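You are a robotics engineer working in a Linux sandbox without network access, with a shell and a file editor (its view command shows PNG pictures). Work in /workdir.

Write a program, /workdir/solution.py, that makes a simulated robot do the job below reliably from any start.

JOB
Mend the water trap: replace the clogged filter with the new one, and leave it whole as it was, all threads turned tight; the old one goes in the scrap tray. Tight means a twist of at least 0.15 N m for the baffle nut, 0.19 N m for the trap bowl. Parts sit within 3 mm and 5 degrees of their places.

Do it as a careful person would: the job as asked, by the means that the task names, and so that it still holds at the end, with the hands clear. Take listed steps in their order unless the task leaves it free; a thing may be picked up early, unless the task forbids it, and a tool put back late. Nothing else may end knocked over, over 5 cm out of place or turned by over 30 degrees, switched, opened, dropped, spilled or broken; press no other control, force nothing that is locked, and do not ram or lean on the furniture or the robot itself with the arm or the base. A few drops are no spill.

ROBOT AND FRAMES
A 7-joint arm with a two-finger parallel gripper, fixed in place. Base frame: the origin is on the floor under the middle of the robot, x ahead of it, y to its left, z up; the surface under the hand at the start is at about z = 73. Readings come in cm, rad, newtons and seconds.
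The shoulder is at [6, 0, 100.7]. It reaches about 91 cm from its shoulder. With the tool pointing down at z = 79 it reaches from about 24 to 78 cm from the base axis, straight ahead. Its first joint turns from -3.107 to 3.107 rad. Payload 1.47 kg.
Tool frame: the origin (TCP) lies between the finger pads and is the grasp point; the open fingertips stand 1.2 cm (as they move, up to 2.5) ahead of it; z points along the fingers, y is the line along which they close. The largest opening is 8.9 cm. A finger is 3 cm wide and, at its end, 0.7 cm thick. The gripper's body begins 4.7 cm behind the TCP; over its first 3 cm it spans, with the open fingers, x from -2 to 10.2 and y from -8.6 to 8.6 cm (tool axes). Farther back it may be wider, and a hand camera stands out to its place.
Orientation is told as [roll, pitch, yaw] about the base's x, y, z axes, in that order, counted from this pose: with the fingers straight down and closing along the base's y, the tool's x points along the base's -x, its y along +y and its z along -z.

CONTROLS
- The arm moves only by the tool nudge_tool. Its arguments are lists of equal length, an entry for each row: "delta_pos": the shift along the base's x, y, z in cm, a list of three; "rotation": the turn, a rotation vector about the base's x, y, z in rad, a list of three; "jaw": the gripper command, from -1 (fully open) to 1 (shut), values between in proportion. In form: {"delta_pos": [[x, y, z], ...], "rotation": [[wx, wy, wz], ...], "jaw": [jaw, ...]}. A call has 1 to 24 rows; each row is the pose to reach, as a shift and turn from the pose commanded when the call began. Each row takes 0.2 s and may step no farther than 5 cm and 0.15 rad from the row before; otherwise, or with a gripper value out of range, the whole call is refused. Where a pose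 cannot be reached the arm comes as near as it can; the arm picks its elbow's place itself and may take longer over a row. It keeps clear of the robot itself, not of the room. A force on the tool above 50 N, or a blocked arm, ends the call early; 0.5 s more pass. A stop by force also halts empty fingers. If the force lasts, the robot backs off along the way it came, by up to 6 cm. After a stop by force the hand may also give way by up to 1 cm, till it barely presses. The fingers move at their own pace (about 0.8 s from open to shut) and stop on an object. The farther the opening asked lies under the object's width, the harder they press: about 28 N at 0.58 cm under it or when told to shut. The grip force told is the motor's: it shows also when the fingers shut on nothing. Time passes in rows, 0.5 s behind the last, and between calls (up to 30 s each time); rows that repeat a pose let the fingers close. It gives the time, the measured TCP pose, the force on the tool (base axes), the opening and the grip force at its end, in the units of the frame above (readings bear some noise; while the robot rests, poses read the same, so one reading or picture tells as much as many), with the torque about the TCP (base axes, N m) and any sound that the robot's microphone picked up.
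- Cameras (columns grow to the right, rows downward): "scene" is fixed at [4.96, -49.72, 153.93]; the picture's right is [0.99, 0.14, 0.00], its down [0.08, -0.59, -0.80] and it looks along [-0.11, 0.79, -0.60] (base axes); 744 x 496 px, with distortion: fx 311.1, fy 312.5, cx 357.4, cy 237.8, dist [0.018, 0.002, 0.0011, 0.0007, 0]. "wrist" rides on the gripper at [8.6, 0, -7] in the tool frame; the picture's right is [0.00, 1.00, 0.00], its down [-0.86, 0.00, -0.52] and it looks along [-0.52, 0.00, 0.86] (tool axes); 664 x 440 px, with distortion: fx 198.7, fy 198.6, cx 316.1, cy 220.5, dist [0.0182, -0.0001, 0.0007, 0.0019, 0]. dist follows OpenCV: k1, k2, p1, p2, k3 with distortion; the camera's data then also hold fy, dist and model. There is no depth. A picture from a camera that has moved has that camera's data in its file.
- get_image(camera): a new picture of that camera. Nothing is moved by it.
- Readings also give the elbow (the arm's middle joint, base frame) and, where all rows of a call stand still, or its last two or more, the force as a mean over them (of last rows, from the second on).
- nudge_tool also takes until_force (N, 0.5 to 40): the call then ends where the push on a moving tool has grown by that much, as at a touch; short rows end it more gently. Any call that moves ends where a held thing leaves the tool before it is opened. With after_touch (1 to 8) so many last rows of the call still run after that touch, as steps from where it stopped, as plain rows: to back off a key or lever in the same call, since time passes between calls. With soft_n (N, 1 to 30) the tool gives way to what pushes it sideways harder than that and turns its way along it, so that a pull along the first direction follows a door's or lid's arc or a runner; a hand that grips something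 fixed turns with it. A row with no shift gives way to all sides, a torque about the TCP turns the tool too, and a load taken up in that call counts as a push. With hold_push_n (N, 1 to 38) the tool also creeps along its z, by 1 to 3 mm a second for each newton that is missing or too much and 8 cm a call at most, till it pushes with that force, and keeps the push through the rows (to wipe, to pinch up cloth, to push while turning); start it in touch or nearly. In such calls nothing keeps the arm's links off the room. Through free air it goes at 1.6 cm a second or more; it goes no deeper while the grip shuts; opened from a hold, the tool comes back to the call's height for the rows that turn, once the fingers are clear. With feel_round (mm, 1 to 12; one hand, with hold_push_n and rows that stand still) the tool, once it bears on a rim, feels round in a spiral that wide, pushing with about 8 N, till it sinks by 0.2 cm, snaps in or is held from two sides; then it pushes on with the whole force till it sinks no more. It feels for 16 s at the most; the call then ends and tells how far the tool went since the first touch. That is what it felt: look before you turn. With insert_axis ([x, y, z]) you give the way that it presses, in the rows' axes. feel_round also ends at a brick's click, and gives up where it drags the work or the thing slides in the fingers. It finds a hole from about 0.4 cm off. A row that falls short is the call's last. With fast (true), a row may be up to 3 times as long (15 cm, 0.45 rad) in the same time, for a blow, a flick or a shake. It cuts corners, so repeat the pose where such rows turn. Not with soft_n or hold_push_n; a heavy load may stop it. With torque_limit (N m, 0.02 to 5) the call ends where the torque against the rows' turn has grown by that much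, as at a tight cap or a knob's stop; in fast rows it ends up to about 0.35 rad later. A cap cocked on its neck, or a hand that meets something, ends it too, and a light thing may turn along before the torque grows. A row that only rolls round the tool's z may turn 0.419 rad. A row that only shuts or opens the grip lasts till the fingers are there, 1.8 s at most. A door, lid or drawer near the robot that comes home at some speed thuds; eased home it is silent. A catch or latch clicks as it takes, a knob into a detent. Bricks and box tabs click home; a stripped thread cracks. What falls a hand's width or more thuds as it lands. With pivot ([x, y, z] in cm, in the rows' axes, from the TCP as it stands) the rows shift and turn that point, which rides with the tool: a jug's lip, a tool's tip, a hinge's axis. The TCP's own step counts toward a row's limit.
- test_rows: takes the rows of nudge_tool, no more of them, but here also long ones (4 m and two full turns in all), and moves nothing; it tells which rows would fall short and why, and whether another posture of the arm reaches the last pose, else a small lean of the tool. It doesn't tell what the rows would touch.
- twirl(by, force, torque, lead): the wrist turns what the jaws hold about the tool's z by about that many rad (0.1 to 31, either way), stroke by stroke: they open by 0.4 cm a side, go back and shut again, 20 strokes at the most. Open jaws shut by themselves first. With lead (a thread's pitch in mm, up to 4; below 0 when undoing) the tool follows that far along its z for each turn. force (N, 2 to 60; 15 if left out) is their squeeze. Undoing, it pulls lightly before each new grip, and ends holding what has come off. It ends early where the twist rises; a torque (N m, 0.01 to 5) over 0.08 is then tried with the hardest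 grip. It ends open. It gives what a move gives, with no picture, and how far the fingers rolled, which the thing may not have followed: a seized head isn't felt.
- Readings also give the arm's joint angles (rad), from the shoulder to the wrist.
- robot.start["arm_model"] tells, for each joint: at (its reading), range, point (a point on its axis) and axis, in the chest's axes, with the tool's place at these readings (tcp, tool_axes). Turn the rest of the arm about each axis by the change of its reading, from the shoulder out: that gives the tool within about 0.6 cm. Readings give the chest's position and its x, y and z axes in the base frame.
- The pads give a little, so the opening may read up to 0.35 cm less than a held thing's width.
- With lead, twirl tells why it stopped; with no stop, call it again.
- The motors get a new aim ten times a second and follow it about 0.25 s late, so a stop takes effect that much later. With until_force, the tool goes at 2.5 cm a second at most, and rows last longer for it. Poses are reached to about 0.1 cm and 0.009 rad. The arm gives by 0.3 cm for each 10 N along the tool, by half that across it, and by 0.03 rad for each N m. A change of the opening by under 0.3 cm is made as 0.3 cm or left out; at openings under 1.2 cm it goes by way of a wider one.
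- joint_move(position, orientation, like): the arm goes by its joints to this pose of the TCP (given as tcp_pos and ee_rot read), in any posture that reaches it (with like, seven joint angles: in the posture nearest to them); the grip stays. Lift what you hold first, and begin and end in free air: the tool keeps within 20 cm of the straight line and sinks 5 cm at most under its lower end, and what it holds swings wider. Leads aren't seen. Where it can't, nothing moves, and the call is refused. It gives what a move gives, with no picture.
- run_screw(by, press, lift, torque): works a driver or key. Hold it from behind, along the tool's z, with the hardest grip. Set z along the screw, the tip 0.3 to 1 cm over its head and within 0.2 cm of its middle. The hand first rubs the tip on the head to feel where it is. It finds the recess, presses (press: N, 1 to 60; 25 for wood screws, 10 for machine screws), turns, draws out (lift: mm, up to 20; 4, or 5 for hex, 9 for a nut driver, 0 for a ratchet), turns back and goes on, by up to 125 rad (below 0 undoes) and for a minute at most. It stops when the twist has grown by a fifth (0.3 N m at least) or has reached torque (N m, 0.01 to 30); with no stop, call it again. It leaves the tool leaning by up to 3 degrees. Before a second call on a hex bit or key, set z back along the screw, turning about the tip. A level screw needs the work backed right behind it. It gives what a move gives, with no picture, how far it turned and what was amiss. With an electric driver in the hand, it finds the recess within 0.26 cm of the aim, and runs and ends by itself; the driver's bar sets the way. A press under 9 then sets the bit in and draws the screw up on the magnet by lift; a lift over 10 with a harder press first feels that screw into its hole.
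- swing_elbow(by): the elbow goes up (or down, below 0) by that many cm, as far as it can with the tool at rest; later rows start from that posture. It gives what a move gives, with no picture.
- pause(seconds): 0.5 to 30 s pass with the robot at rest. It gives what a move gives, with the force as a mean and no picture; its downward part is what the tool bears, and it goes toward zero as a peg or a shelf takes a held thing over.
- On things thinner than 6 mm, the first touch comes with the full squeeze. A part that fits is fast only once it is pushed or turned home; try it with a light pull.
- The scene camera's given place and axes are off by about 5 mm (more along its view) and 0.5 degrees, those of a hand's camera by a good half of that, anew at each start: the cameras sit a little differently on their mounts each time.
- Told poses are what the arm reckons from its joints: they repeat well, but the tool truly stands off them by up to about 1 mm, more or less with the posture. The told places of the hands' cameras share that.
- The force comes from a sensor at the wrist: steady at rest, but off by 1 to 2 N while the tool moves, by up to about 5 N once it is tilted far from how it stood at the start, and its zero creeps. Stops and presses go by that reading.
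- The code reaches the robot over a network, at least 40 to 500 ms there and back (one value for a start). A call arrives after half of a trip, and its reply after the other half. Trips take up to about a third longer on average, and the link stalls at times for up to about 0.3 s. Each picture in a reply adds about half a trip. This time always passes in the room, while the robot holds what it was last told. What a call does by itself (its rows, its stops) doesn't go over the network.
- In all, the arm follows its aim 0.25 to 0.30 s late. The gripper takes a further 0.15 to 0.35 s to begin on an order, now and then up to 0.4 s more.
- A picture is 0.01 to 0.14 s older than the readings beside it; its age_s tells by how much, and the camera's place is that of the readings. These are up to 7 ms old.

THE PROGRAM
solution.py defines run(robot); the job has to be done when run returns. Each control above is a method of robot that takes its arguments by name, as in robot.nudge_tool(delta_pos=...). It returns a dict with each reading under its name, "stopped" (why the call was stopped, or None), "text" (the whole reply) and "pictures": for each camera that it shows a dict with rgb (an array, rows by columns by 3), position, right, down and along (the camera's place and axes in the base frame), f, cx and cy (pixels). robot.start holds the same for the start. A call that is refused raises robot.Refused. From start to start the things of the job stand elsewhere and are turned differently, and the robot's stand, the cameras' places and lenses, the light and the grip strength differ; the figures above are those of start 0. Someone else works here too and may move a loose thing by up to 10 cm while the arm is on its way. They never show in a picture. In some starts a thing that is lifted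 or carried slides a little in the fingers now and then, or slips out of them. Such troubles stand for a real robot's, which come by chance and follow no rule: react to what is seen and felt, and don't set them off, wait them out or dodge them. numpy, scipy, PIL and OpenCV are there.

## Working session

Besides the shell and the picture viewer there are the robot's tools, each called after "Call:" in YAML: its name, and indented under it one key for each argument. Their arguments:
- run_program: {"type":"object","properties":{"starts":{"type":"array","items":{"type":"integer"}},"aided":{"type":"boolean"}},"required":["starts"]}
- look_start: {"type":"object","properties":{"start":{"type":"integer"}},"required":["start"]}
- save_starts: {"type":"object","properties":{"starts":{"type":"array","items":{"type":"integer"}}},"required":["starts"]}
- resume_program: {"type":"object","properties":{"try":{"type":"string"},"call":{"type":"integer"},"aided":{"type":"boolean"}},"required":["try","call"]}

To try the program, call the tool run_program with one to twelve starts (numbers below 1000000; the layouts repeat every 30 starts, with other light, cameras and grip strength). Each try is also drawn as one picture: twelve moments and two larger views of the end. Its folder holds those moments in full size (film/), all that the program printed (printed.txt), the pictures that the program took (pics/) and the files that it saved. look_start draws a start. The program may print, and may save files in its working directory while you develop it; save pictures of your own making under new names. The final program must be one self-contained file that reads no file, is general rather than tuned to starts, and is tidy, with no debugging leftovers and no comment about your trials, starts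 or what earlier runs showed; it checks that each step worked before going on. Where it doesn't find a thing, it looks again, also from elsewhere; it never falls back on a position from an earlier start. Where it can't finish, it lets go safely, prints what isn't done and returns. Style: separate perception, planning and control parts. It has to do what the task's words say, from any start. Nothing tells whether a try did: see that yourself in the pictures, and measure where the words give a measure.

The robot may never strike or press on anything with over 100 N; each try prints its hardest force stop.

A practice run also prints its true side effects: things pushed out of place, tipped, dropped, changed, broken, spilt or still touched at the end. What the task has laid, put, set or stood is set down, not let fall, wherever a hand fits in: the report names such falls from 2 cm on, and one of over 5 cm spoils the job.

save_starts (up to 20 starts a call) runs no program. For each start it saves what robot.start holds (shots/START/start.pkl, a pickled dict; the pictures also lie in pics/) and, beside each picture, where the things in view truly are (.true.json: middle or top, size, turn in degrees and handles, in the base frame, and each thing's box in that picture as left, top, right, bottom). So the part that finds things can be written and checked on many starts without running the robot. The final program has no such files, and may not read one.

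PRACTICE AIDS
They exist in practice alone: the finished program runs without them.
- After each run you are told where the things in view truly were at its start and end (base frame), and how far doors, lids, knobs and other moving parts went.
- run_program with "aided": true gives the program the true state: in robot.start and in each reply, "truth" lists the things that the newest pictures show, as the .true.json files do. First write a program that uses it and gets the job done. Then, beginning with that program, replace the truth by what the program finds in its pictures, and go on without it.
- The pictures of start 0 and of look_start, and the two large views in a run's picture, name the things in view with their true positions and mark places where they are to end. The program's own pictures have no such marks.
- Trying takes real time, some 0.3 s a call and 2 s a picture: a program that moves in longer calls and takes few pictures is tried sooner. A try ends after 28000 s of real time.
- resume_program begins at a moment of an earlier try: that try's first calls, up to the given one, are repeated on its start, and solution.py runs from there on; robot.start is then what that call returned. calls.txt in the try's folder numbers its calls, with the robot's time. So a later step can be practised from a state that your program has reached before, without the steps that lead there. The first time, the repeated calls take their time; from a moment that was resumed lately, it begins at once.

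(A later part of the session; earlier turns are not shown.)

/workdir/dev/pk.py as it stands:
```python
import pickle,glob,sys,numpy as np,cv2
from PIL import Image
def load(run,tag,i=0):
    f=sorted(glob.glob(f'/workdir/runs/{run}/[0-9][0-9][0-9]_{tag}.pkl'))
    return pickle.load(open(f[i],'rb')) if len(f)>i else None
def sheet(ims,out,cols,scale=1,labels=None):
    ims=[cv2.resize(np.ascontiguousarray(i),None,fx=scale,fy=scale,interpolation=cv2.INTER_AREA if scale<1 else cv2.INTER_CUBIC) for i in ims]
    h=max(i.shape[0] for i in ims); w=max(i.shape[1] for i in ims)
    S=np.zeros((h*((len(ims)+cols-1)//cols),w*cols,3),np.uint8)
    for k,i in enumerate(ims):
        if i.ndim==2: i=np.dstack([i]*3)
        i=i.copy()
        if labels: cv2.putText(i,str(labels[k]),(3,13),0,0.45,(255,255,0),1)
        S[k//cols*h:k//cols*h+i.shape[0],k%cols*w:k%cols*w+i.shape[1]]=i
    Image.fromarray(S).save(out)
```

```bash
cd /workdir; cat src/c_plan.py
```

```text
# ======================================================================================
# Planning
# ======================================================================================

FULL_OPENING = 8.9
TRAVEL = TABLE + 18.4    # at this height of the TCP the fingers pass over the whole trap
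STROKE = 0.75 * np.pi    # a multiple of the nut's eighth, so that the jaws meet its flats again
REACH = 64.3             # from the shoulder to the wrist, with the elbow still a little bent
PAD = 1.3                # how far ahead of the TCP the fingers take a part
STEEPEST = (0.62 - QUARTER, 0.62)   # tilts at which the hand's body and camera just clear the table
FLIP = np.array([-1.0, 1.0, -1.0])


class Trouble(Exception):
    """A step did not work."""


@dataclass(frozen=True)
class Hand:
    """A pose of the tool. A positive tilt swings the fingers away from the camera's side."""
    xyz: np.ndarray
    yaw: float
    tilt: float = 0.0

    @cached_property
    def rotation(self):
        return Rotation.from_euler("xyz", [0.0, -self.tilt, self.yaw])

    def world(self, local):
        return self.rotation.apply(np.asarray(local) * FLIP) + self.xyz

    def local(self, points):
        return self.rotation.inv().apply(points - self.xyz) * FLIP

    def shifted(self, shift):
        return replace(self, xyz=self.xyz + shift)

    def at_height(self, z):
        return self.shifted((z - self.xyz[2]) * UP)

    def at_least(self, z):
        return self.at_height(max(z, self.xyz[2]))

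    def apart(self, other):
        """About how far the parts of the hand move between two poses."""
        return (np.linalg.norm(other.xyz - self.xyz) + 8 * abs(other.yaw - self.yaw)
                + 12 * abs(other.tilt - self.tilt))

    def shaft(self):
        """Poses on the way straight down to this one."""
        return [self.shifted(up * UP) for up in (0, 1.5, 4, 8, 12, 16, 20, 24)]

    def toward(self, other, share):
        return Hand(self.xyz + share * (other.xyz - self.xyz), self.yaw + share * (other.yaw - self.yaw),
                    self.tilt + share * (other.tilt - self.tilt))


def leaning(yaw, lean):
    """The axis of a part that is tilted with the hand."""
    return np.cos(lean) * UP - np.sin(lean) * heading(yaw)


@dataclass(frozen=True)
class Hold:
    """How a part sits in the jaws: its middle in the tool frame, and the tilt that has it upright."""
    part: Part
    centre: np.ndarray
    tilt: float = 0.0
    spin: float = 0.0

    def pose(self, hand):
        return Pose(hand.world(self.centre), leaning(hand.yaw, hand.tilt - self.tilt))

    def hand_for(self, centre, yaw, lean=0.0):
        hand = Hand(np.zeros(3), yaw, self.tilt + lean)
        return hand.shifted(centre - hand.world(self.centre))

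    @property
    def is_usual(self):
        """Whether the part is upright in a straight hand, and as deep in the jaws as it should be."""
        return not self.tilt and self.centre[2] < usual_hold(self.part).centre[2] + 0.7

    @property
    def least_lean(self):
        """The posture nearest to upright in which the part can be set down from this hold."""
        leans = (0.0, QUARTER, -QUARTER, np.pi, -np.pi)
        return next(lean for lean in leans if STEEPEST[0] - 0.03 < self.tilt + lean < STEEPEST[1] + 0.03)


def usual_hold(part, tilt=0.0, lean=0.0, slide=0.0):
    """The hold of a hand at this tilt on a part at this lean: on its axis, toward its upper end."""
    hand = Hand(np.zeros(3), 0.0, tilt)
    along = (part.grasp - PAD - part.height / 2 + slide) * (-1 if abs(lean) > 2 else 1)
    return Hold(part, hand.local(hand.world([0, 0, PAD]) - along * leaning(0.0, lean)), tilt - lean)


def open_for(part):
    return part.width + 1.6


def fingertip(opening):
    """How far the fingertips stand ahead of the TCP."""
    return np.interp(opening, [0, 2.6, 4.8, 5.6, 7.0, 8.9], [2.38, 2.47, 2.28, 2.16, 1.83, 1.22])


def fingers_over(hand, opening, z):
    """The pose, raised if need be to keep the fingers above a height."""
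    return hand.at_least(z + fingertip(opening) * np.cos(hand.tilt) + 1.5 * abs(np.sin(hand.tilt)))


def hand_balls(opening):
    """Balls (x, y, z, radius) in the tool frame that enclose the hand."""
    half, tip = opening / 2, fingertip(opening)
    side = [(x, half + 0.35, tip - back, 0.4) for x in (-1.15, -0.4, 0.4, 1.15) for back in (0.35, 1.1)]
    side += [(x, half + 0.7, tip - back, 0.8) for x in (-0.8, 0.8) for back in (2.0, 3.0, 4.0)]
    side += [(0, half + 2.0, tip - 5.5, 1.7), (0, half / 2 + 4.6, -6.2, 1.9),
             (0, 1.2, -6.8, 2.1), (0, 3.8, -6.8, 2.1), (0, 2.5, -9.5, 3.5), (0, 1.5, -13, 4.3)]
    middle = [(0, 0, -18, 5.0), (0, 0, -24, 6.0), (9.4, 0, -8.2, 2.3), (6.5, 0, -10.5, 1.3),
              (-5, 0, -12, 2.6)]
    return np.vstack([side, np.multiply(side, [1, -1, 1, 1]), middle])


def hand_blocks(hand, opening, hold=None):
    """The corners of the blocks that hide part of the hand camera's picture."""
    half, tip = opening / 2, fingertip(opening) + 0.2
    blocks = [[(x, y, z) for y in (-7, 7) for x, z in ((-2.2, -4.5), (2.2, -4.5), (3.5, -7))]]
    for side in (-1, 1):
        finger = ((half - 0.15, tip), (half + 1.1, tip), (half - 0.15, tip - 4), (half + 2.0, tip - 4))
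        knuckle = ((half, tip - 3.6), (half + 2.4, tip - 3.6), (min(half, 1.5), -5), (half + 4.5, -5))
        blocks += [[(x, side * y, z) for x in (-1.7, 1.7) for y, z in corners]
                   for corners in (finger, knuckle)]
    if hold:
        blocks.append(hold.centre + 1.25 * (hand.local(skin(hold.part, hold.pose(hand))) - hold.centre))
    return [hand.world(block) for block in blocks]


def skin(part, pose, margin=0.0):
    """Points all over a part, or so far out from its sides."""
    radii, heights = np.transpose(part.profile + ((0.0, part.height + 1e-3),))
    levels = np.linspace(0, part.height, 9)
    radii = np.maximum(np.interp(levels, heights, radii) + margin, 0.0)
    return circles(part, pose, zip(radii, levels), 24).reshape(-1, 3)


def top_of(part, pose):
    return skin(part, pose)[:, 2].max()


def solid(part, pose, margin):
    """Points all through a part, taken as solid and as larger by a margin."""
    return np.vstack([skin(part, pose, out) for out in np.arange(margin, -part.radius, -0.8)])


def best_first(rated):
    """Order ways (cost, ...) by their cost, and leave the cost out."""
    return [way[1:] for way in sorted(rated, key=lambda way: way[0])]


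class Bench:
    """What is known of the table and the things on it, and where the hand can go."""

    def __init__(self, shoulder):
        self.shoulder = shoulder
        self.cradle = None
        self.tray = None
        self.leaflet = None
        self.bare = np.zeros(GRID.shape[:2])
        self.poses = {}      # the parts whose place is known and that are not in the hand
        self.fitted = set()  # those of them that sit on the trap

    @property
    def trap(self):
        """The place of the trap's axis."""
        return self.cradle.xy

    def seated(self, part, above=0.0):
        return resting(part, self.trap, TABLE + part.seat + above)

    def mark_fitted(self, part):
        self.poses[part] = self.seated(part)
        self.fitted.add(part)

    def forget(self, part):
        self.poses.pop(part, None)
        self.fitted.discard(part)

    def top_of_trap(self):
        return TABLE + max([TRAP_BLOCKS[-1][2]] + [part.seat + part.height for part in self.fitted])

    def floor(self, xy):
        return TABLE + TRAY_FLOOR * self.tray.covers(TRAY_SIZE, xy)

    def cells(self, reach):
        """The cells of the table that are within this reach and not behind the leaflet."""
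        allowed = (distance(self.shoulder) < reach) & (GRID[..., 0] > 21)
        if self.leaflet:
            back, along = np.moveaxis(self.leaflet.local(GRID), -1, 0)
            allowed &= (back < 0) | (np.abs(along) > LEAFLET_SIZE[0] / 2 - 1)
        return allowed

    def seats(self):
        """For each cell, how high the guard would sit if the trap stood there; NaN where it cannot."""
        return np.where(self.cells(73), TABLE + GUARD.seat, np.nan)

    def floors(self, part):
        """For each cell, how high a loose part would rest there; NaN where it cannot be."""
        allowed = self.cells(88) & ~self.cradle.covers(TRAP_BLOCKS[0], GRID, 0.5)
        for other, pose in self.poses.items():
            if other is not part and set(other.colours) & set(part.colours):
                allowed &= distance(pose.centre) > other.radius + 0.5
        return np.where(allowed, self.floor(GRID), np.nan)

    def neighbours(self, part, reach):
        """The other loose parts within this reach of a part, nearest first."""
        centre = self.poses[part].centre
        gaps = {other: np.linalg.norm(pose.centre - centre) for other, pose in self.poses.items()
                if other is not part and other not in self.fitted}
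        return sorted((other for other in gaps if gaps[other] < reach), key=gaps.get)

    def free_spot(self, reach):
        """A bare place near the trap and within this reach, with room all round it for the hand."""
        others = [pose.centre for pose in self.poses.values()] + [self.trap, self.tray.xy]
        room = np.min([distance(xy) for xy in others] + [self.bare + 5], axis=0)
        out = distance(self.shoulder)
        cost = distance(self.trap) + 0.3 * out + 8 * np.maximum(14.5 - room, 0)
        cost[(out < 30) | (out > reach) | (self.bare < 4)] = np.inf
        if np.isinf(cost.min()):
            raise Trouble("there is no free place on the table")
        return GRID[np.unravel_index(np.argmin(cost), cost.shape)]

    # ---- reach and room ----

    def bearing(self, xy):
        return direction(np.subtract(xy[:2], self.shoulder[:2]))

    def home(self, y):
        """A pose high over the near side of the table, where the arm is free to change its posture."""
        xyz = np.array([46.0, np.clip(y, -25, 35), TABLE + 32])
        return Hand(xyz, self.bearing(xyz) - 0.4)

    def yaws(self, xy):
        """The turns of the hand that the last joint allows over a place."""
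        return self.bearing(xy) - np.arange(1, 19, 0.5) * np.pi / 10

    def wrist(self, hand):
        flange = hand.world([0, 0, -24.7])
        along, out = unit(hand.xyz - flange), flange - self.shoulder
        return flange - 7.6 * unit(out - (out @ along) * along)

    def stretch(self, hand):
        return np.linalg.norm(self.wrist(hand) - self.shoulder)

    def out(self, hand):
        """How far the hand is from the robot, measured level."""
        return np.linalg.norm((hand.xyz - self.shoulder)[:2])

    def drawn_in(self, hand, by):
        return hand.shifted(-by * heading(self.bearing(hand.xyz)))

    def reachable(self, hand):
        return self.stretch(hand) < REACH and self.out(hand) > 17

    def things(self, but=None, margin=0.0):
        """Points on each of the things that stand on the table, but one part."""
        things = [np.vstack([self.cradle.rim(block) for block in TRAP_BLOCKS])]
        things += [solid(part, pose, 0.0 if part in self.fitted else margin)
                   for part, pose in self.poses.items() if part is not but]
        if self.tray:
            things += [self.tray.rim(TRAY_SIZE), self.tray.rim(TRAY_SIZE) - 1.2 * UP]
        if self.leaflet:
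            width, lean, height = LEAFLET_SIZE
            things.append(self.leaflet.world([(up * lean, y, up * height) for up in np.linspace(0, 1, 30)
                                              for y in np.arange(-width / 2 - 1, width / 2 + 3.1)]))
        return things

    def screens(self, part):
        """What stands higher than a loose part, and so hides it or may be mistaken for it."""
        tops = [points[points[:, 2] > TABLE + max(part.height, 3.0)] for points in self.things(but=part)]
        return [points for points in tops if len(points)]

    def obstacles(self, but=None):
        return cKDTree(np.vstack(self.things(but, margin=0.6)))

    def room(self, obstacles, hands, opening, hold=None):
        """The least gap between the things and the hand, with its wrist and load, at these poses."""
        balls = hand_balls(opening)
        if hold:
            load = hands[0].local(skin(hold.part, hold.pose(hands[0])))
            balls = np.vstack([balls, np.pad(load[::3], ((0, 0), (0, 1)))])
        centres = np.array([np.vstack([hand.world(balls[:, :3]), self.wrist(hand)]) for hand in hands])
        radii = np.append(balls[:, 3], 6.5)
        gaps = obstacles.query(centres, distance_upper_bound=10)[0] - radii
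        return min(gaps.min(), (centres[..., 2] - TABLE - radii)[:, radii > 1].min())

    def ease(self, obstacles, hand, opening):
        """How much room to spare the hand has in coming down to a pose; 0 if it cannot."""
        if not (self.reachable(hand) and self.reachable(hand.at_least(TRAVEL - 2))):
            return 0.0
        return np.interp(self.room(obstacles, hand.shaft(), opening), [0.2, 0.8, 1.5], [0.0, 1.5, 1.75])

    def pinches_tray(self, hand, part):
        """Whether the tray's wall would come between the jaws along with the part."""
        x, y, z = hand.local(self.tray.rim(TRAY_SIZE)).T
        return np.any((np.abs(x) < 1.8) & (np.abs(y) < open_for(part) / 2) & (z < fingertip(part.width)))

    def way(self, start, goal, opening, hold):
        """The corners of a clear way between two poses: up as far as needed, across, and down.

        Where that would overstretch the arm, the way leads round nearer to the robot.
        """
        if goal.apart(start.at_height(goal.xyz[2])) < 1:
            return [goal]
        obstacles, rated = self.obstacles(), []
        for out in (np.inf, 60, 50):
            for z in np.arange(min(start.xyz[2], goal.xyz[2]), TABLE + 36, 0.4):
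                first, last = start.at_least(z), goal.at_least(z)
                inner = [self.drawn_in(hand, max(self.out(hand) - out, 0)) for hand in (first, last)]
                across = [one.toward(other, share) for one, other in pairwise([first, *inner, last])
                          for share in np.linspace(0, 1, 2 + int(one.apart(other)))]
                if self.room(obstacles, across, opening, hold) > 1.6:
                    rated.append((max(map(self.stretch, across)), first, *inner, last, goal))
                    break
            if rated and rated[-1][0] < max(REACH, self.stretch(start), self.stretch(goal)) + 0.05:
                break
        if not rated:
            raise Trouble("there is no clear way across the table")
        return list(best_first(rated)[0])

    def lookout(self, xy, z, turn=0.4):
        """A pose at about this height from which the camera has a place in full view."""
        hand = Hand(np.array([xy[0], xy[1], z]), self.bearing(xy) - turn)
        if self.out(hand) < 30:
            return self.drawn_in(hand, -10)
        obstacles = self.obstacles()
        for _ in range(40):
            if self.reachable(hand) and self.room(obstacles, hand.shaft(), FULL_OPENING) > 2:
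                break
            hand = self.drawn_in(hand, 1)
        return hand

    # ---- taking and setting down ----

    def aim(self, hold, pose, yaw, lean):
        """The hand's pose for a hold on a resting part, with the fingers just clear of the floor."""
        if pose.quarters == 1:
            yaw += wrapped(direction(pose.axis) - yaw, np.pi)
        hand = hold.hand_for(pose.centre, yaw, lean)
        return fingers_over(hand, hold.part.width, self.floor(pose.centre[:2]) + 0.25)

    def grasps(self, part):
        """Ways (hand, hold) to take a loose part, first those that get it most nearly upright."""
        pose, obstacles = self.poses[part], self.obstacles(but=part)
        liked = self.bearing(pose.centre) - QUARTER
        if pose.quarters == 1:
            ways = [(direction(-side * pose.axis), end * side * QUARTER)
                    for side in (1, -1) for end in ((1, -1) if part.reversible else (1,))]
            ways = [(liked - QUARTER + wrapped(yaw - liked + QUARTER), lean) for yaw, lean in ways]
        else:
            leans = (-np.pi, np.pi) if pose.quarters else (0.0,)
            ways = [(yaw, lean) for yaw in self.yaws(pose.centre) for lean in leans]
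        slides = (0.0,) if part is NUT else (0.0, 0.9 if pose.quarters == 1 else 1.2)
        rated = []
        for (yaw, lean), slide, tilt in product(ways, slides, (*np.arange(-5, 6) / 10, *STEEPEST)):
            hold = usual_hold(part, tilt, lean, slide)
            hand = self.aim(hold, pose, yaw, lean)
            ease = self.ease(obstacles, hand, open_for(part))
            cost = 3 * abs(hold.least_lean) + 2 * (abs(tilt) + slide - ease) + 0.15 * abs(yaw - liked)
            if ease and not self.pinches_tray(hand, part):
                rated.append((cost, hand, hold))
        return best_first(rated)

    def drags(self, part):
        """Ways (hand, shift) to draw a loose part out of a tight place, with shut fingers on its top."""
        pose, obstacles = self.poses[part], self.obstacles(but=part)
        spine, z = skin(part, pose, -part.radius), top_of(part, pose) + fingertip(0.0)
        rated = []
        for yaw, side in product(self.yaws(pose.centre), (1, -1)):
            way = side * heading(yaw)
            lead = -1.0 if pose.quarters == 1 else 0.3   # a part that rolls falls behind the fingers
            hand = Hand(pose.centre + lead * way, yaw).at_height(z)
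            gain = sum(obstacles.query(spine + step * way)[0].min() for step in (0.5, 1.0, 2.0, 3.0))
            if all(self.ease(obstacles, hand.shifted(step * way), 0.0) for step in (0, 2, 4)):
                rated.append((-gain, hand, 4 * way))
        return best_first(rated)

    def placings(self, hold, xy):
        """Ways (hand, pose) to set the held part down, which leave room to take it up again."""
        part, lean, obstacles = hold.part, hold.least_lean, self.obstacles()
        again = usual_hold(part, STEEPEST[lean > 0] if lean else 0.0, lean)
        rated = []
        for yaw in self.yaws(xy):
            pose = resting(part, xy, self.floor(xy), leaning(yaw, lean))
            hands = [self.aim(each, pose, yaw, lean) for each in (hold, again)]
            ease = min(self.ease(obstacles, hand, open_for(part)) for hand in hands)
            if ease:
                rated.append((0.15 * abs(yaw - self.bearing(xy) + QUARTER) - 2 * ease, hands[0], pose))
        return best_first(rated)

    def above_trap(self, hold, yaw):
        """The held part just clear over the trap, and as near below that as is in reach."""
        high = hold.hand_for(resting(hold.part, self.trap, self.top_of_trap() + 1.8).centre, yaw)
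        aside = high
        while not self.reachable(aside):
            aside = self.drawn_in(aside, 0.1)
        return aside, high if aside is high else high.shifted(-3.4 * UP)
```

```bash
cd /workdir; cat src/b_percep.py
```

```text
# ======================================================================================
# Perception
# ======================================================================================

# Middle and spread of each colour, as log(green), log(red/green) and log(blue/green), all
# less the table's own values, which takes out the light and the camera's colour cast.
COLOURS = {
    "wood": ((-0.1, 0.0, 0.0), (0.4, 0.045, 0.06)),
    "red": ((-0.6, 0.45, 0.15), (0.6, 0.17, 0.12)),
    "blue": ((-0.6, -0.35, 0.62), (0.6, 0.14, 0.16)),
    "white": ((0.15, -0.13, 0.25), (0.2, 0.05, 0.07)),
    "brass": ((-0.6, 0.15, -0.6), (0.55, 0.13, 0.3)),
    "black": ((-1.2, -0.11, 0.28), (0.55, 0.06, 0.07)),
    "glass": ((-0.6, -0.1, 0.12), (0.25, 0.05, 0.06)),
    "grime": ((-1.1, 0.02, 0.1), (0.3, 0.07, 0.1)),
    "rust": ((-1.9, 0.27, 0.2), (0.3, 0.12, 0.12)),
}
SURE = 0.45   # the least score at which a part counts as seen
CELL = 0.5
GRID = np.stack(np.meshgrid(np.arange(18, 106, CELL), np.arange(-50, 75, CELL), indexing="ij"), -1)


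def grid_at(z):
    return np.dstack([GRID, np.full(GRID.shape[:2], z)])


def distance(xy):
    """How far each cell lies from a place."""
    return np.linalg.norm(GRID - xy[:2], axis=-1)


def cell_of(xy):
    index = np.round((np.asarray(xy)[:2] - GRID[0, 0]) / CELL).astype(int)
    return tuple(np.clip(index, 0, np.array(GRID.shape[:2]) - 1))


def mean_seen(values, least=0.35):
    """Mean over the last axis of what is in view; 0 where too little is."""
    seen = np.isfinite(values).sum(-1)
    return np.nansum(values, -1) / np.maximum(seen, least * values.shape[-1])


@dataclass
class Camera:
    """What the pictures have taught about a camera: how it sits, and how the table looks to it."""
    mount: np.ndarray = field(default_factory=lambda: np.zeros(6))
    table: np.ndarray = field(default_factory=lambda: np.array([5.0, 0.13, -0.25]))


class View:
    """A picture with its camera. What is out of view or behind the hand reads as NaN."""

    def __init__(self, picture, camera, hand=()):
        self.picture = picture
        self.mount = camera.mount
        self.told_axes = np.array([picture[key] for key in ("right", "down", "along")], float)
        rgb = cv2.GaussianBlur(picture["rgb"].astype(np.float32), (0, 0), 0.8) + 2
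        rgb += self.gaps(hand)[..., None]

        log = np.log(rgb)
        tone = np.dstack([log[..., 1], log[..., 0] - log[..., 1], log[..., 2] - log[..., 1]])
        table = self.read(tone, self.project(grid_at(TABLE)[16:100:2, 60:200:2])).reshape(-1, 3)
        table = table[np.isfinite(table[:, 0])]
        if len(table) > 800:
            camera.table = np.median(table[table[:, 2] <= np.percentile(table[:, 2], 70)], 0)
        tone -= np.float32(camera.table)
        fits = {name: np.exp(-0.5 * (((tone - np.float32(mid)) / np.float32(spread)) ** 2).sum(-1))
                for name, (mid, spread) in COLOURS.items()}
        total = sum(fits.values()) + 1e-3
        self.colours = {name: fit / total for name, fit in fits.items()}

        light = cv2.blur(rgb.mean(-1), (3, 3))[..., None] + 25
        du, dv = (cv2.Sobel(rgb, -1, *d, scale=1 / 8) / light for d in ((1, 0), (0, 1)))
        self.edges = np.dstack([(du * du).mean(-1), (du * dv).mean(-1), (dv * dv).mean(-1)])

    @property
    def origin(self):
        return np.array(self.picture["position"]) + self.mount[:3] @ self.told_axes

    def project(self, points):
        axes = Rotation.from_rotvec(self.mount[3:]).as_matrix() @ self.told_axes
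        local = (points - self.origin) @ axes.T
        depth = np.maximum(local[..., 2], 0.25 * np.linalg.norm(local, axis=-1))
        x, y = local[..., 0] / depth, local[..., 1] / depth
        k1, k2, p1, p2, _ = self.picture.get("dist", (0,) * 5)
        r2 = x * x + y * y
        radial = 1 + k1 * r2 + k2 * r2 * r2
        u = x * radial + 2 * p1 * x * y + p2 * (r2 + 2 * x * x)
        v = y * radial + 2 * p2 * x * y + p1 * (r2 + 2 * y * y)
        f = self.picture["f"]
        return np.stack([self.picture["cx"] + f * u,
                         self.picture["cy"] + self.picture.get("fy", f) * v], -1)

    def gaps(self, pieces):
        """An image that is NaN where these convex pieces are, and 0 elsewhere."""
        gaps = np.zeros(self.picture["rgb"].shape[:2], np.float32)
        for piece in pieces:
            cv2.fillConvexPoly(gaps, cv2.convexHull(self.project(piece).astype(np.int32)), np.nan)
        return gaps

    def without(self, pieces):
        view, gaps = copy(self), self.gaps(pieces)
        view.colours = {name: share + gaps for name, share in self.colours.items()}
        view.edges = self.edges + gaps[..., None]
        return view

    @staticmethod
    def read(image, pixels):
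        return cv2.remap(image, pixels.astype(np.float32), None, cv2.INTER_LINEAR,
                         borderValue=(np.nan,) * 4)

    def contrast(self, pixels, normals):
        """How strongly the picture changes along these normals."""
        uu, uv, vv = np.moveaxis(self.read(self.edges, pixels), -1, 0)
        nu, nv = normals.T
        return np.sqrt(np.abs(uu * nu * nu + 2 * uv * nu * nv + vv * nv * nv))

    def colour(self, names):
        return sum(self.colours[name] for name in names)

    def from_above(self, names, z):
        """How much of these colours lies over each cell of the table, at height z."""
        return self.read(self.colour(names), self.project(grid_at(z)))


def outline(view, part, pose, count=60):
    """The part's edges as this view sees them: points, and the normals of their pictures.

    The first `count` points are the silhouette, with the normals pointing outward.
    """
    cloud = circles(part, pose, part.profile, 48).reshape(-1, 3)
    pixels = view.project(cloud).astype(np.float32)
    hull = cv2.convexHull(pixels, returnPoints=False)[:, 0]
    hull = np.append(hull, hull[0])
    run = np.append(0, np.cumsum(np.linalg.norm(np.diff(pixels[hull], axis=0), axis=1)))
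    stops = np.linspace(0, run[-1], count, endpoint=False)
    loops = [np.stack([np.interp(stops, run, cloud[hull, k]) for k in range(3)], -1)]
    eye = (view.origin - pose.centre) @ pose.axis + part.height / 2
    for radius, height, side in part.rings:
        if side * (eye - height) >= 0:
            points = max(8, int(0.5 * count * radius / part.radius))
            loops.append(circles(part, pose, [(radius, height)], points)[0])
    along = np.vstack([view.project(np.roll(loop, -1, 0)) - view.project(np.roll(loop, 1, 0))
                       for loop in loops])
    return np.vstack(loops), unit(along[:, ::-1] * [1, -1] + 1e-9), count


def match(view, part, pose, shifts, sharp=False):
    """How well the picture shows the part at each of these shifts from the pose."""
    points, normals, count = outline(view, part, pose)
    pixels = view.project(points + shifts[:, None])
    edge = mean_seen(np.sqrt(view.contrast(pixels, normals) / 0.1))
    if sharp:
        return edge
    per_cm = view.picture["f"] / np.linalg.norm(pose.centre - view.origin)
    step = normals[:count] * max(1.5, 0.4 * per_cm)
    colour = view.colour(part.colours)
    inside = view.read(colour, pixels[:, :count] - step)
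    outside = view.read(colour, pixels[:, :count] + step)
    score = edge * mean_seen(inside * (1 - outside))
    return score * (0.2 + 1.2 * brass_share(view, part, pose, shifts)) if part.brass else score


def brass_share(view, part, pose, shifts):
    """How much of what should show as brass does so; about a half if none of it faces the camera."""
    rings = circles(part, pose, part.brass, 12)
    facing = (unit(rings - rings.mean(1, keepdims=True)) * unit(view.origin - rings)).sum(-1)
    points, weights = rings.reshape(-1, 3), facing.clip(0).ravel() ** 2
    brass = view.read(view.colours["brass"], view.project(points + shifts[:, None]))
    return (np.nan_to_num(brass) @ weights + 0.05) / (np.isfinite(brass) @ weights + 0.1)


def fit(view, part, pose, reach=1.0, ways=np.eye(3)[:2]):
    """Shift the pose along the given ways, by up to about reach, to where it fits best."""
    ticks = np.linspace(-1, 1, 9)
    steps = np.stack(np.meshgrid(*[ticks] * len(ways)), -1).reshape(-1, len(ways)) @ ways
    grain = np.linalg.norm(pose.centre - view.origin) / view.picture["f"]
    while reach > 0.3 * grain:
        shifts = steps * reach
        best = np.argmax(match(view, part, pose, shifts, sharp=reach < 2.5 * grain))
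        pose = Pose(pose.centre + shifts[best], pose.axis)
        reach /= 3
    return replace(pose, score=float(match(view, part, pose, np.zeros((1, 3)))[0]))


def edge_points(view, part, pose, reach):
    """Points of the part's outline, the normals of their pictures, and the nearest real edges."""
    points, normals, _ = outline(view, part, pose, 120)
    pixels, offsets = view.project(points), np.linspace(-reach, reach, 25)[:, None]
    strength = np.nan_to_num(view.contrast(pixels + offsets[..., None] * normals, normals))
    found = (strength.max(0) > 0.03) & (np.abs(strength.argmax(0) - 12) < 11)
    weights = strength[:, found] ** 6
    offset = (weights * offsets).sum(0) / weights.sum(0)
    return points[found] - pose.centre, normals[found], pixels[found] + offset[:, None] * normals[found]


def calibrate(views, part, pose):
    """Fit the hand camera's mount, which the views share, and the place of a standing part.

    As the views are taken at several turns of the hand, the two can be told apart.
    """
    mount = views[0].mount
    doubt = np.array([0.3, 0.3, 0.5, 0.006, 0.006, 0.006])
    for reach in (1.0, 0.3, 0.0, 0.0):
        edges = [edge_points(view, part, fit(view, part, pose, reach, np.eye(3)), 2.0) for view in views]

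        def misses(x):
            mount[:] = x[2:]
            centre = np.append(x[:2], pose.centre[2])
            gaps = [((view.project(points + centre) - pixels) * normals).sum(-1) / 3
                    for view, (points, normals, pixels) in zip(views, edges)]
            return np.concatenate(gaps + [x[2:] / doubt])

        best = least_squares(misses, np.append(pose.centre[:2], mount), x_scale=[0.3, 0.3, *doubt],
                             loss="soft_l1", f_scale=0.5).x
        mount[:] = best[2:]
        pose = Pose(np.append(best[:2], pose.centre[2]))
    return replace(pose, score=min(fit(view, part, pose, 0.0).score for view in views))


def merged(views, names, z):
    """The views' mean of these colours over each cell; 0 where no view sees the cell."""
    return mean_seen(np.dstack([view.from_above(names, z) for view in views]), 1e-3)


def blobs(views, part, z, allowed, count):
    """The likeliest places for a patch of the part's colours and size at height z."""
    share = merged(views, part.colours, z).astype(np.float32)
    size = 0.8 * part.radius / CELL
    share = cv2.GaussianBlur(share, (0, 0), size)
    xx, xy, yy = (cv2.Sobel(share, -1, *order, scale=size ** 2 / 4) for order in ((2, 0), (1, 1), (0, 2)))
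    peak = -(xx + yy) / 2 - np.hypot((xx - yy) / 2, xy)   # the lesser curvature, which edges lack
    top = (peak == cv2.dilate(peak, np.ones((7, 7)))) & (peak > 0.03) & allowed
    return GRID[top][np.argsort(-peak[top])[:count]]


def postures(part, xy, floor):
    """The ways that a part may rest at a place."""
    axes = [end * UP for end in part.ends]
    for angle in np.arange(0, np.pi * (2 if part in (BOWL, NUT) else 1), np.pi / 12):
        axes.append(np.cos(part.droop) * heading(angle) - np.sin(part.droop) * UP)
    return [resting(part, xy, floor, axis) for axis in axes]


def refine(view, part, pose, reach):
    """Fit the place of a resting part and, if it lies on its side, the way it points."""
    best = fit(view, part, pose, reach)
    for step in (0.16, 0.08, 0.04) if pose.quarters == 1 else ():
        axes = Rotation.from_euler("z", [[-step], [0.0], [step]]).apply(best.axis)
        tries = [fit(view, part, Pose(best.centre, axis), 0.3) for axis in axes]
        best = max(tries, key=lambda p: p.score + match(view, part, p, np.zeros((1, 3)), sharp=True)[0])
    return best


def slots(view, pose, height):
    """The dark streaks round the guard's near side at a height: their strength and their turn."""
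    rings = circles(GUARD, pose, [(GUARD.radius, height + up) for up in (-0.25, 0.0, 0.25)], 180)
    out = unit(rings[1] - rings[1].mean(0))
    to_eye = view.origin - rings[1]
    facing = (out * unit(to_eye - np.outer(to_eye @ pose.axis, pose.axis))).sum(-1) > 0.45
    blue = np.log(view.picture["rgb"][..., 2].astype(np.float32) + 8) + 0 * view.edges[..., 0]
    light = view.read(blue, view.project(rings)).mean(0)
    dark = np.nan_to_num(np.minimum(np.roll(light, 5), np.roll(light, -5)) - light).clip(0) * facing
    return dark.max(), np.angle(np.sum(dark ** 2 * np.exp(1j * SLOTS * direction(out.T)))) / SLOTS


def read_slots(views, pose):
    """Tell the guard's top from its foot, as its slots lie nearer the top, and read their turn."""
    top, foot = (sum(slots(view, pose, height)[0] for view in views) for height in (5.6, 1.6))
    spin = max(slots(view, pose, GUARD.height / 2) for view in views)[1]
    return replace(pose, axis=pose.axis if top >= foot else -pose.axis, spin=spin)


def identify(views, part, guesses, expected=None):
    """The pose near the guesses that best explains the views; where two show it, both have a say."""
    spot = guesses[0].centre[None, None]
    views = [view for view in views if np.isfinite(view.read(view.edges, view.project(spot))).all()]
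    tries = [(fit(view, part, pose, 1.5), view) for view in views for pose in guesses]
    tries.sort(key=lambda pair: -pair[0].score)
    found = [replace(guesses[0], score=0.0)]
    for pose, view in tries[:3] + [(expected, view) for view in views if expected]:
        pose = refine(view, part, pose, 0.6)
        others = [fit(other, part, pose, 0.6).score for other in views if other is not view]
        found.append(replace(pose, score=np.sqrt(pose.score * max(others, default=pose.score))))
    best = max(found, key=lambda p: p.score * (1.2 if expected and alike(part, p, expected) else 1.0))
    return read_slots(views, best) if part is GUARD and views else best


def alike(part, pose, other):
    along = abs(pose.axis @ other.axis) if part.reversible else pose.axis @ other.axis
    return along > 0.97 and np.linalg.norm(pose.centre - other.centre) < 1.0


def search(views, part, floors):
    """The part's best pose, or None if nothing has its colours.

    floors tells for each cell how high a part would rest there, or NaN where none can be.
    """
    places = blobs(views, part, np.nanmin(floors) + 0.6 * part.height, np.isfinite(floors), 5)
    found = [identify(views, part, postures(part, xy, floors[cell_of(xy)])) for xy in places]
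    found = [pose for pose in found if np.isfinite(floors[cell_of(pose.centre)])]
    return max(found, key=lambda pose: pose.score, default=None)


def best_board(layer, weight, yaws, bonus=0.0):
    """Where, and at which turn, a pattern weight(along, across) fits a map of the table best."""
    ticks = np.arange(-26, 26.1, CELL)
    x, y = np.meshgrid(ticks, ticks, indexing="ij")
    boards = []
    for yaw in yaws:
        kernel = weight(x * np.cos(yaw) + y * np.sin(yaw), y * np.cos(yaw) - x * np.sin(yaw))
        reply = cv2.filter2D(layer, -1, kernel / kernel[kernel > 0].sum(), borderType=cv2.BORDER_CONSTANT)
        cell = np.unravel_index(np.argmax(reply + bonus), reply.shape)
        boards.append(((reply + bonus)[cell], Board(GRID[cell], yaw, reply[cell])))
    return max(boards, key=lambda pair: pair[0])[1]


def find_tray(views):
    """The red tray, with its long side along its x, or None."""
    def weight(x, y):
        out = np.maximum(np.abs(x) - TRAY_SIZE[0] / 2, np.abs(y) - TRAY_SIZE[1] / 2)
        return np.clip(-out / CELL, -1, 1) * (np.abs(out) < 1.8)

    tray = best_board(merged(views, ("red",), TABLE + 0.8 * TRAY_SIZE[2]), weight, np.arange(0, np.pi, 0.08))
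    return tray if tray.score > 0.4 else None


def find_leaflet(views):
    """The middle of the leaflet's lower edge, with its x toward its back, or None."""
    def weight(x, y):
        half = LEAFLET_SIZE[0] / 2
        beside = (np.abs(y) > half + 1) & (np.abs(y) < half + 4) & (x > 0)
        return np.clip(x / CELL, -1, 1) * (np.abs(x) < 2) * ((np.abs(y) < half) * 1.0 - beside)

    layer = merged(views, ("white",), TABLE) - merged(views, ("wood",), TABLE)
    leaflet = best_board(layer, weight, np.arange(-0.8, 0.81, 0.04), bonus=-0.025 * np.abs(GRID[..., 0] - 65))
    return leaflet if leaflet.score > 0.9 else None


def find_cradle(views, xy):
    """The trap's cradle, whose turn shows by the brass ports on its two sides."""
    ports = merged(views, ("brass",), TABLE + 2.9) ** 3 * (np.abs(distance(xy) - 4.2) < 0.9)
    round_ = direction(np.moveaxis(GRID - xy, -1, 0))
    return Board(xy, np.angle(np.sum(ports * np.exp(2j * round_))) / 2 - QUARTER)


def is_bare(view, xy, radius):
    """Whether all that shows of the table round a place is wood."""
    wood = view.from_above(("wood",), TABLE)[distance(xy) < radius]
    return np.count_nonzero(wood < 0.3) * CELL ** 2 < 3.0


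def bare_table(views):
    """For each cell, how far the table is seen to be bare all round it."""
    wood = np.nan_to_num(np.dstack([view.from_above(("wood",), TABLE) for view in views])).max(-1)
    bare = cv2.medianBlur((wood > 0.5).astype(np.uint8), 3)
    return CELL * distance_transform_edt(np.pad(bare, 1))[1:-1, 1:-1]
```

```bash
cd /workdir; cat dev/spy.py; cat dev/off.py; cat dev/build.py; ls runs/038_start304; cat runs/038_start304/printed.txt
```

```text
# ---------------- dev harness ----------------
import pickle, builtins, time, functools, traceback
_LOG=open('log.txt','w'); _pr=builtins.print; _S=dict(clock=0,T={},off=None,n=0,tag=[],notes=[])
def log(*a): _pr(f"{_S['clock']:6.1f}",*a,file=_LOG,flush=True)
def alert(*a): log('##',*a); _S['notes'].append(f"{_S['clock']:.0f} "+' '.join(map(str,a)))
def print(*a):
    (log if str(a[0]).startswith('done') else alert)(*a); _S['lastprint']=' '.join(map(str,a))
np.set_printoptions(precision=2,suppress=True,linewidth=200)
class Spy:
    def __init__(s,r): s.r=r; s.start=r.start; s.Refused=r.Refused; s.last=r.start; s.watch(r.start)
    def watch(s,l):
        rep=_S.get('rep'); held=rep and rep.arm.hold and rep.arm.hold.part.name
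        for t in l.get('truth') or []:
            if 'centre' not in t: continue
            n=t['name']; c=np.array(t['centre']); o=_S['T'].get(n); _S['T'][n]=t
            if n==held and 'tcp_pos' in s.last:
                off=Rotation.from_euler('xyz',s.last['ee_rot']).inv().apply(c-s.last['tcp_pos'])
                if _S['off'] is None: log('  in hand',n,off,t['tilt']); _S['off']=off
                elif np.linalg.norm(off-_S['off'])>0.22: alert('slide',n,off-_S['off'],'tilt',t['tilt'],'tcp',s.last['tcp_pos']); _S['off']=off
            elif o is not None and (np.linalg.norm((c-o['centre'])[:2])>0.35 or abs(t['tilt']-o['tilt'])>5): alert('MOVED',n,o['centre'],'->',t['centre'],'tilt',t['tilt'],'tcp',s.last['tcp_pos'],_S['tag'][-1:])
        if not held: _S['off']=None
    def __getattr__(s,name):
        f=getattr(s.r,name)
        def call(**kw):
            l=f(**kw); _S['calls']=_S.get('calls',0)+1
            if 'tcp_pos' in l:
                s.last=l; _S['clock']=l['clock']
                ex=[x for x in l['text'].split('\n') if not x.startswith(('clock','tcp','ee_','ft_','moment','opening','gripper_','elbow','chest','joint','mean f','stopped in','stops so'))]
                k={a:b for a,b in kw.items() if a not in('delta_pos','rotation','jaw')}
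                log('    ',_S['calls'],name[:5],len(kw.get('jaw',[])),k or '',l['tcp_pos'],l['ee_rot'][1:],'F',l.get('mean force',l['ft_force']),'M',l['moment'][2],'o',l['opening'],'q7',l['joint angles'][6],(l['stopped'] or '')[8:60],ex or '')
                if 'passed its' in (l['stopped'] or '') or any('reach' in x for x in ex) or 'feel_round' in kw: alert(_S['tag'][-1:],l['stopped'],ex)
            elif name=='test_rows' and 'short' in l['text']: log('    ',_S['calls'],l['text'])
            s.watch(l)
            if name=='get_image':
                _S['n']+=1; rep=_S['rep']
                pickle.dump(dict(pic=l['pictures'][kw['camera']],truth=l.get('truth'),mount=rep.arm.camera.mount.copy(),table=rep.arm.camera.table.copy(),hold=rep.arm.hold and (rep.arm.hold.part.name,rep.arm.hold.centre,rep.arm.hold.tilt),last={k:v for k,v in s.last.items() if k not in('pictures','truth','arm_model')}),open(f"{_S['n']:03d}_{'-'.join(_S['tag'][-2:])}.pkl",'wb'))
            return l
        return call
def _trace(cls,name):
    f=getattr(cls,name)
    @functools.wraps(f)
    def g(self,*a,**k):
        part=a[0] if a and isinstance(a[0],Part) else None
        _S['tag'].append(name+('.'+part.name.replace(' ','') if part else '')); log('>'*len(_S['tag']),_S['tag'][-1],'call',_S.get('calls',0))
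        try: r=f(self,*a,**k)
        finally: _S['tag'].pop()
        if name in('sight','find') and part in self.bench.poses:
            p=self.bench.poses[part]; t=_S['T'].get(part.name); log('   =',name,r,p.centre,p.axis,round(p.score,2),'err',t and p.centre-t['centre'])
        elif name=='survey':
            b=self.bench; t=_S['T']; log('   = trap',b.trap,'mount',self.arm.camera.mount,b.tray,b.leaflet,{n:(v['centre'],v['yaw']) for n,v in t.items()})
        elif name=='find_tray': log('   =',self.bench.tray,_S['T'].get('scrap tray'))
        elif r is not None: log('   =',name,r)
        return r
    setattr(cls,name,g)
for _n in [n for n,f in vars(Repair).items() if callable(f) and n not in('__init__','steps','persist','over_trap','travel','looks','look_from','way_to','way_to_take','first_in_reach','untwist','is_on_trap','held_by_thread','close_on','regrip','rise','descend')]: _trace(Repair,_n)
_init=Repair.__init__
def _i(self,robot): _init(self,robot); _S['rep']=self
Repair.__init__=_i
_hs=Arm.has_slid
def _h(self):
    c=self.hold.centre; r=_hs(self)
    if r: alert('has_slid',self.hold.part.name,self.hold.centre-c)
    return r
Arm.has_slid=_h
_run=run
def run(robot):
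    t=time.process_time()
    try: _run(Spy(robot))
    except Exception: alert(traceback.format_exc()[-700:])
    for n in _S['notes'][:9]: _pr(n[:260])
    _pr('END',_S.get('lastprint','')[:40],_S['clock'],'calls',_S.get('calls'),'cpu',round(time.process_time()-t))
_unf=Arm.unfold
def _u(self,*a):
    if _S['clock']>5: alert('unfold',_S['tag'][-1:])
    return _unf(self,*a)
Arm.unfold=_u
import sys; sys.path.insert(0,'/workdir/dev')
from pk import *
import build
exec(compile(build.text(),'sol','exec'))
np.set_printoptions(precision=2,suppress=True,linewidth=200)
def tr(d,n):
    l=[t for t in d['truth'] if t['name']==n and 'centre' in t]
    return np.array(l[0]['centre']) if l else None
def handpieces(l):
    R=Rotation.from_euler('xyz',l['ee_rot']).as_matrix()@np.diag([-1,1,-1]); w=l['opening']/2
    tip=np.interp(2*w,[0,2.6,4.8,7,8.9],[2.38,2.47,2.28,1.83,1.22])+0.25
    P=[]
    for s in(-1,1):
        P.append([(x,s*y,z) for x in(-1.8,1.8) for y,z in[(w-0.25,tip),(w+1.2,tip),(w-0.25,tip-4),(w+2.4,tip-4)]])
        P.append([(x,s*y,z) for x in(-2.1,2.1) for y,z in[(w,tip-3.5),(w+2.6,tip-3.5),(min(w,1.5),-5),(w+5,-5)]])
    P.append([(x,y,z) for x in(-2.2,2.2) for y in(-7,7) for z in(-4.4,-5)]+[(3.5,y,-7) for y in(-7,7)])
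    return [np.array(p)@R.T+l['tcp_pos'] for p in P]
def V(d,m=None): return View(d['pic'],Camera() if m is None else Camera(m),handpieces(d['last']) if d['pic']['rgb'].shape[0]==440 else ())
def overlay(v,part,pose,k=4,r=50):
    pts,n,c=outline(v,part,pose); u=v.project(pts); c0=v.project(pose.centre).astype(int)
    im=np.pad(v.picture['rgb'],((200,200),(200,200),(0,0)))[c0[1]+200-r:c0[1]+200+r,c0[0]+200-r:c0[0]+200+r]
    im=cv2.resize(im,None,fx=k,fy=k,interpolation=cv2.INTER_CUBIC)
    for q in (u-c0+r+0.5)*k-0.5: cv2.circle(im,(int(round(q[0])),int(round(q[1]))),1,(0,255,0),-1)
    return im
PAL=dict(wood=(120,90,40),red=(255,0,0),blue=(0,60,255),white=(255,255,255),brass=(255,200,0),black=(150,0,200),glass=(0,200,120),grime=(255,120,160),rust=(120,40,0))
def classes(v): return np.nan_to_num(sum(v.colours[n][...,None]*np.array(PAL[n]) for n in v.colours),nan=60).astype(np.uint8)
def L(run,pat,i=0):
    f=sorted(glob.glob(f'/workdir/runs/{run}/*{pat}*.pkl')); return pickle.load(open(f[i],'rb'))
def W(d):
    l=d['last']; h=Hand(np.array(l['tcp_pos']),l['ee_rot'][2],-l['ee_rot'][1]); return View(d['pic'],Camera(d['mount'],d['table']) if 'table' in d else Camera(d['mount']),hand_blocks(h,l['opening']))
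def crop(im,v,c,r=55,k=3):
    u=v.project(np.array(c,float)).astype(int)+200; return cv2.resize(np.pad(im,((200,200),(200,200),(0,0)))[u[1]-r:u[1]+r,u[0]-r:u[0]+r],None,fx=k,fy=k,interpolation=cv2.INTER_CUBIC)
def both(d,c,r=55,k=3):
    v=W(d); return [crop(d['pic']['rgb'],v,c,r,k),crop(classes(v),v,c,r,k)]
import glob,sys
def text(files=None): return ''.join(open(f).read() for f in sorted(glob.glob('/workdir/src/*.py')))
if __name__=='__main__':
    t=text().rstrip('\n')+'\n'
    for f in sys.argv[1:]: t+=open(f).read()
    open('/workdir/solution.py','w').write(t)
calls.txt
film
film.png
pics
printed.txt
solution.py
done: find the trap, the tray and the new filter
done: take off the bowl guard
done: take off the trap bowl
done: take off the baffle nut
done: put the clogged filter in the scrap tray
done: fit the new filter
trouble: the hand met something
trouble: the hand met something
trouble: the hand met something
trouble: the hand met something
trouble: the hand met something
stopped: giving up on the baffle nut. Not done: fit the baffle nut; fit the trap bowl; fit the bowl guard; check the scrap tray
```

```bash
cd /workdir; grep -H "MOVED" runs/03[3-5]_start*/log.txt | cut -c1-220 | head -70
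```

```text
runs/033_start61/log.txt: 779.0 ## MOVED trap bowl [52.5, 10.7, 78.0] -> [52.6, 10.3, 77.8] tilt 0 tcp [52.57, 10.52, 78.79] ['put_down']
runs/033_start64/log.txt: 906.0 ## MOVED bowl guard [60.5, 10.8, 76.6] -> [55.3, 17.7, 76.6] tilt 0 tcp [60.45, 10.9, 83.38] ['approach']
runs/033_start97/log.txt: 464.9 ## MOVED new filter [82.2, 17.2, 74.7] -> [90.0, 14.8, 74.7] tilt 0 tcp [81.49, 17.55, 80.68] ['approach']
runs/033_start97/log.txt: 738.6 ## MOVED water trap leaflet [80.3, -11.2, 86.3] -> [78.2, -11.2, 86.3] tilt 0 tcp [79.67, 13.33, 101.68] ['stand_clear']
runs/034_start131/log.txt: 419.1 ## MOVED new filter [55.0, 21.6, 74.7] -> [52.8, 31.2, 74.7] tilt 0 tcp [55.07, 21.43, 83.12] ['approach']
runs/035_start150/log.txt: 395.6 ## MOVED baffle nut [69.0, 25.0, 83.9] -> [69.4, 25.0, 84.6] tilt 0 tcp [69.22, 25.0, 86.85] ['unscrew.bafflenut']
runs/035_start162/log.txt: 531.8 ## MOVED new filter [76.5, 23.5, 74.7] -> [78.5, 18.6, 74.7] tilt 0 tcp [76.38, 23.6, 80.3] ['approach']
runs/035_start72/log.txt: 539.9 ## MOVED baffle nut [46.5, 5.5, 73.7] -> [41.1, 13.2, 73.7] tilt 0 tcp [46.65, 5.47, 78.28] ['approach']
```

```bash
cd /workdir; wc -l runs/038_start304/calls.txt; ls runs/038_start304/pics | wc -l; ls runs/038_start304/film; awk 'NR>235' runs/038_start304/calls.txt | cut -c1-150 | head -130
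```

```text
323 runs/038_start304/calls.txt
92
00_0s.png
01_32s.png
02_67s.png
03_92s.png
04_116s.png
05_150s.png
06_198s.png
07_255s.png
08_322s.png
09_404s.png
10_529s.png
11_631s.png
236 469.9 s nudge_tool
237 471.5 s nudge_tool
238 473.4 s nudge_tool
239 475.2 s nudge_tool
240 476.4 s nudge_tool
241 477.6 s nudge_tool
242 482.7 s nudge_tool
243 484.3 s nudge_tool
244 485.8 s nudge_tool
245 486.2 s get_image
246 487.1 s test_rows
247 488.3 s nudge_tool
248 489.1 s test_rows
249 500.5 s nudge_tool
250 501.8 s nudge_tool
251 503.0 s nudge_tool
252 505.7 s pause
253 507.3 s nudge_tool
254 509.9 s nudge_tool
255 510.1 s get_image
256 513.1 s nudge_tool
257 513.4 s get_image
258 516.3 s nudge_tool
259 516.6 s get_image
260 520.4 s nudge_tool
261 520.6 s get_image
262 522.0 s test_rows
263 523.1 s nudge_tool
264 524.0 s test_rows
265 528.8 s nudge_tool
266 530.0 s nudge_tool
267 530.2 s get_image
268 532.7 s nudge_tool
269 534.1 s nudge_tool
270 535.2 s nudge_tool
271 538.0 s pause
272 539.7 s nudge_tool
273 542.5 s nudge_tool
274 542.8 s get_image
275 545.8 s nudge_tool
276 546.0 s get_image
277 548.8 s nudge_tool
278 549.0 s get_image
279 552.9 s nudge_tool
280 553.1 s get_image
281 554.4 s test_rows
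282 555.6 s nudge_tool
283 556.4 s test_rows
284 561.4 s nudge_tool
285 562.8 s nudge_tool
286 564.0 s nudge_tool
287 566.7 s pause
288 568.2 s nudge_tool
289 571.0 s nudge_tool
290 571.2 s get_image
291 574.3 s nudge_tool
292 574.5 s get_image
293 577.5 s nudge_tool
294 577.7 s get_image
295 581.5 s nudge_tool
296 581.8 s get_image
297 583.3 s test_rows
298 584.4 s nudge_tool
299 585.2 s test_rows
300 590.0 s nudge_tool
301 591.2 s nudge_tool
302 591.5 s get_image
303 594.1 s nudge_tool
304 595.4 s nudge_tool
305 596.6 s nudge_tool
306 599.4 s pause
307 601.8 s nudge_tool
308 604.8 s nudge_tool
309 605.0 s get_image
310 608.0 s nudge_tool
311 608.3 s get_image
312 611.1 s nudge_tool
313 611.3 s get_image
314 615.1 s nudge_tool
315 615.4 s get_image
316 617.0 s test_rows
317 618.1 s nudge_tool
318 618.9 s test_rows
319 623.8 s nudge_tool
320 625.1 s nudge_tool
321 626.7 s nudge_tool
322 628.2 s nudge_tool
323 630.7 s nudge_tool
```

```bash
cd /workdir; ls runs/038_start304/pics | grep png | tr '\n' ' '; grep get_image runs/038_start304/calls.txt | tr '\n' ';' | sed 's/ s get_image//g'
```

```text
000_scene.png 000_wrist.png 002_wrist.png 004_wrist.png 007_wrist.png 009_wrist.png 012_wrist.png 015_wrist.png 017_wrist.png 020_wrist.png 044_wrist.png 049_wrist.png 056_wrist.png 059_wrist.png 122_wrist.png 126_wrist.png 133_wrist.png 135_wrist.png 240_wrist.png 245_wrist.png 247_wrist.png 257_wrist.png 263_wrist.png 266_wrist.png 267_wrist.png 273_wrist.png 275_wrist.png 286_wrist.png 297_wrist.png 299_wrist.png 301_wrist.png 303_wrist.png 310_wrist.png 317_wrist.png 319_wrist.png 321_wrist.png 323_wrist.png 334_wrist.png 336_wrist.png 338_wrist.png 340_wrist.png 347_wrist.png 354_wrist.png 356_wrist.png 358_wrist.png 360_wrist.png 2 2.6;4 4.8;6 11.3;8 14.8;10 18.2;12 24.8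;14 28.9;16 31.9;34 73.1;38 83.7;43 95.1;45 98.0;96 201.4;100 206.1;106 217.8;108 220.7;202 404.5;207 415.0;209 418.6;218 435.7;224 447.5;226 450.1;227 450.7;233 464.6;235 467.3;245 486.2;255 510.1;257 513.4;259 516.6;261 520.6;267 530.2;274 542.8;276 546.0;278 549.0;280 553.1;290 571.2;292 574.5;294 577.7;296 581.8;302 591.5;309 605.0;311 608.3;313 611.3;315 615.4;
```

```bash
cd /workdir; python3 -c "
import cv2,numpy as np
n=['135','240','245','247','257','263','267','273','286','297','299','301']
ims=[cv2.resize(cv2.imread(f'runs/038_start304/pics/{k}_wrist.png'),None,fx=.7,fy=.7,interpolation=cv2.INTER_AREA) for k in n]
for k,i in zip(n,ims): cv2.putText(i,k,(5,20),0,.7,(0,0,255),2)
cv2.imwrite('/tmp/m304.png',np.vstack([np.hstack(ims[i:i+3]) for i in range(0,12,3)]))
"
```

```text
(no output)
```

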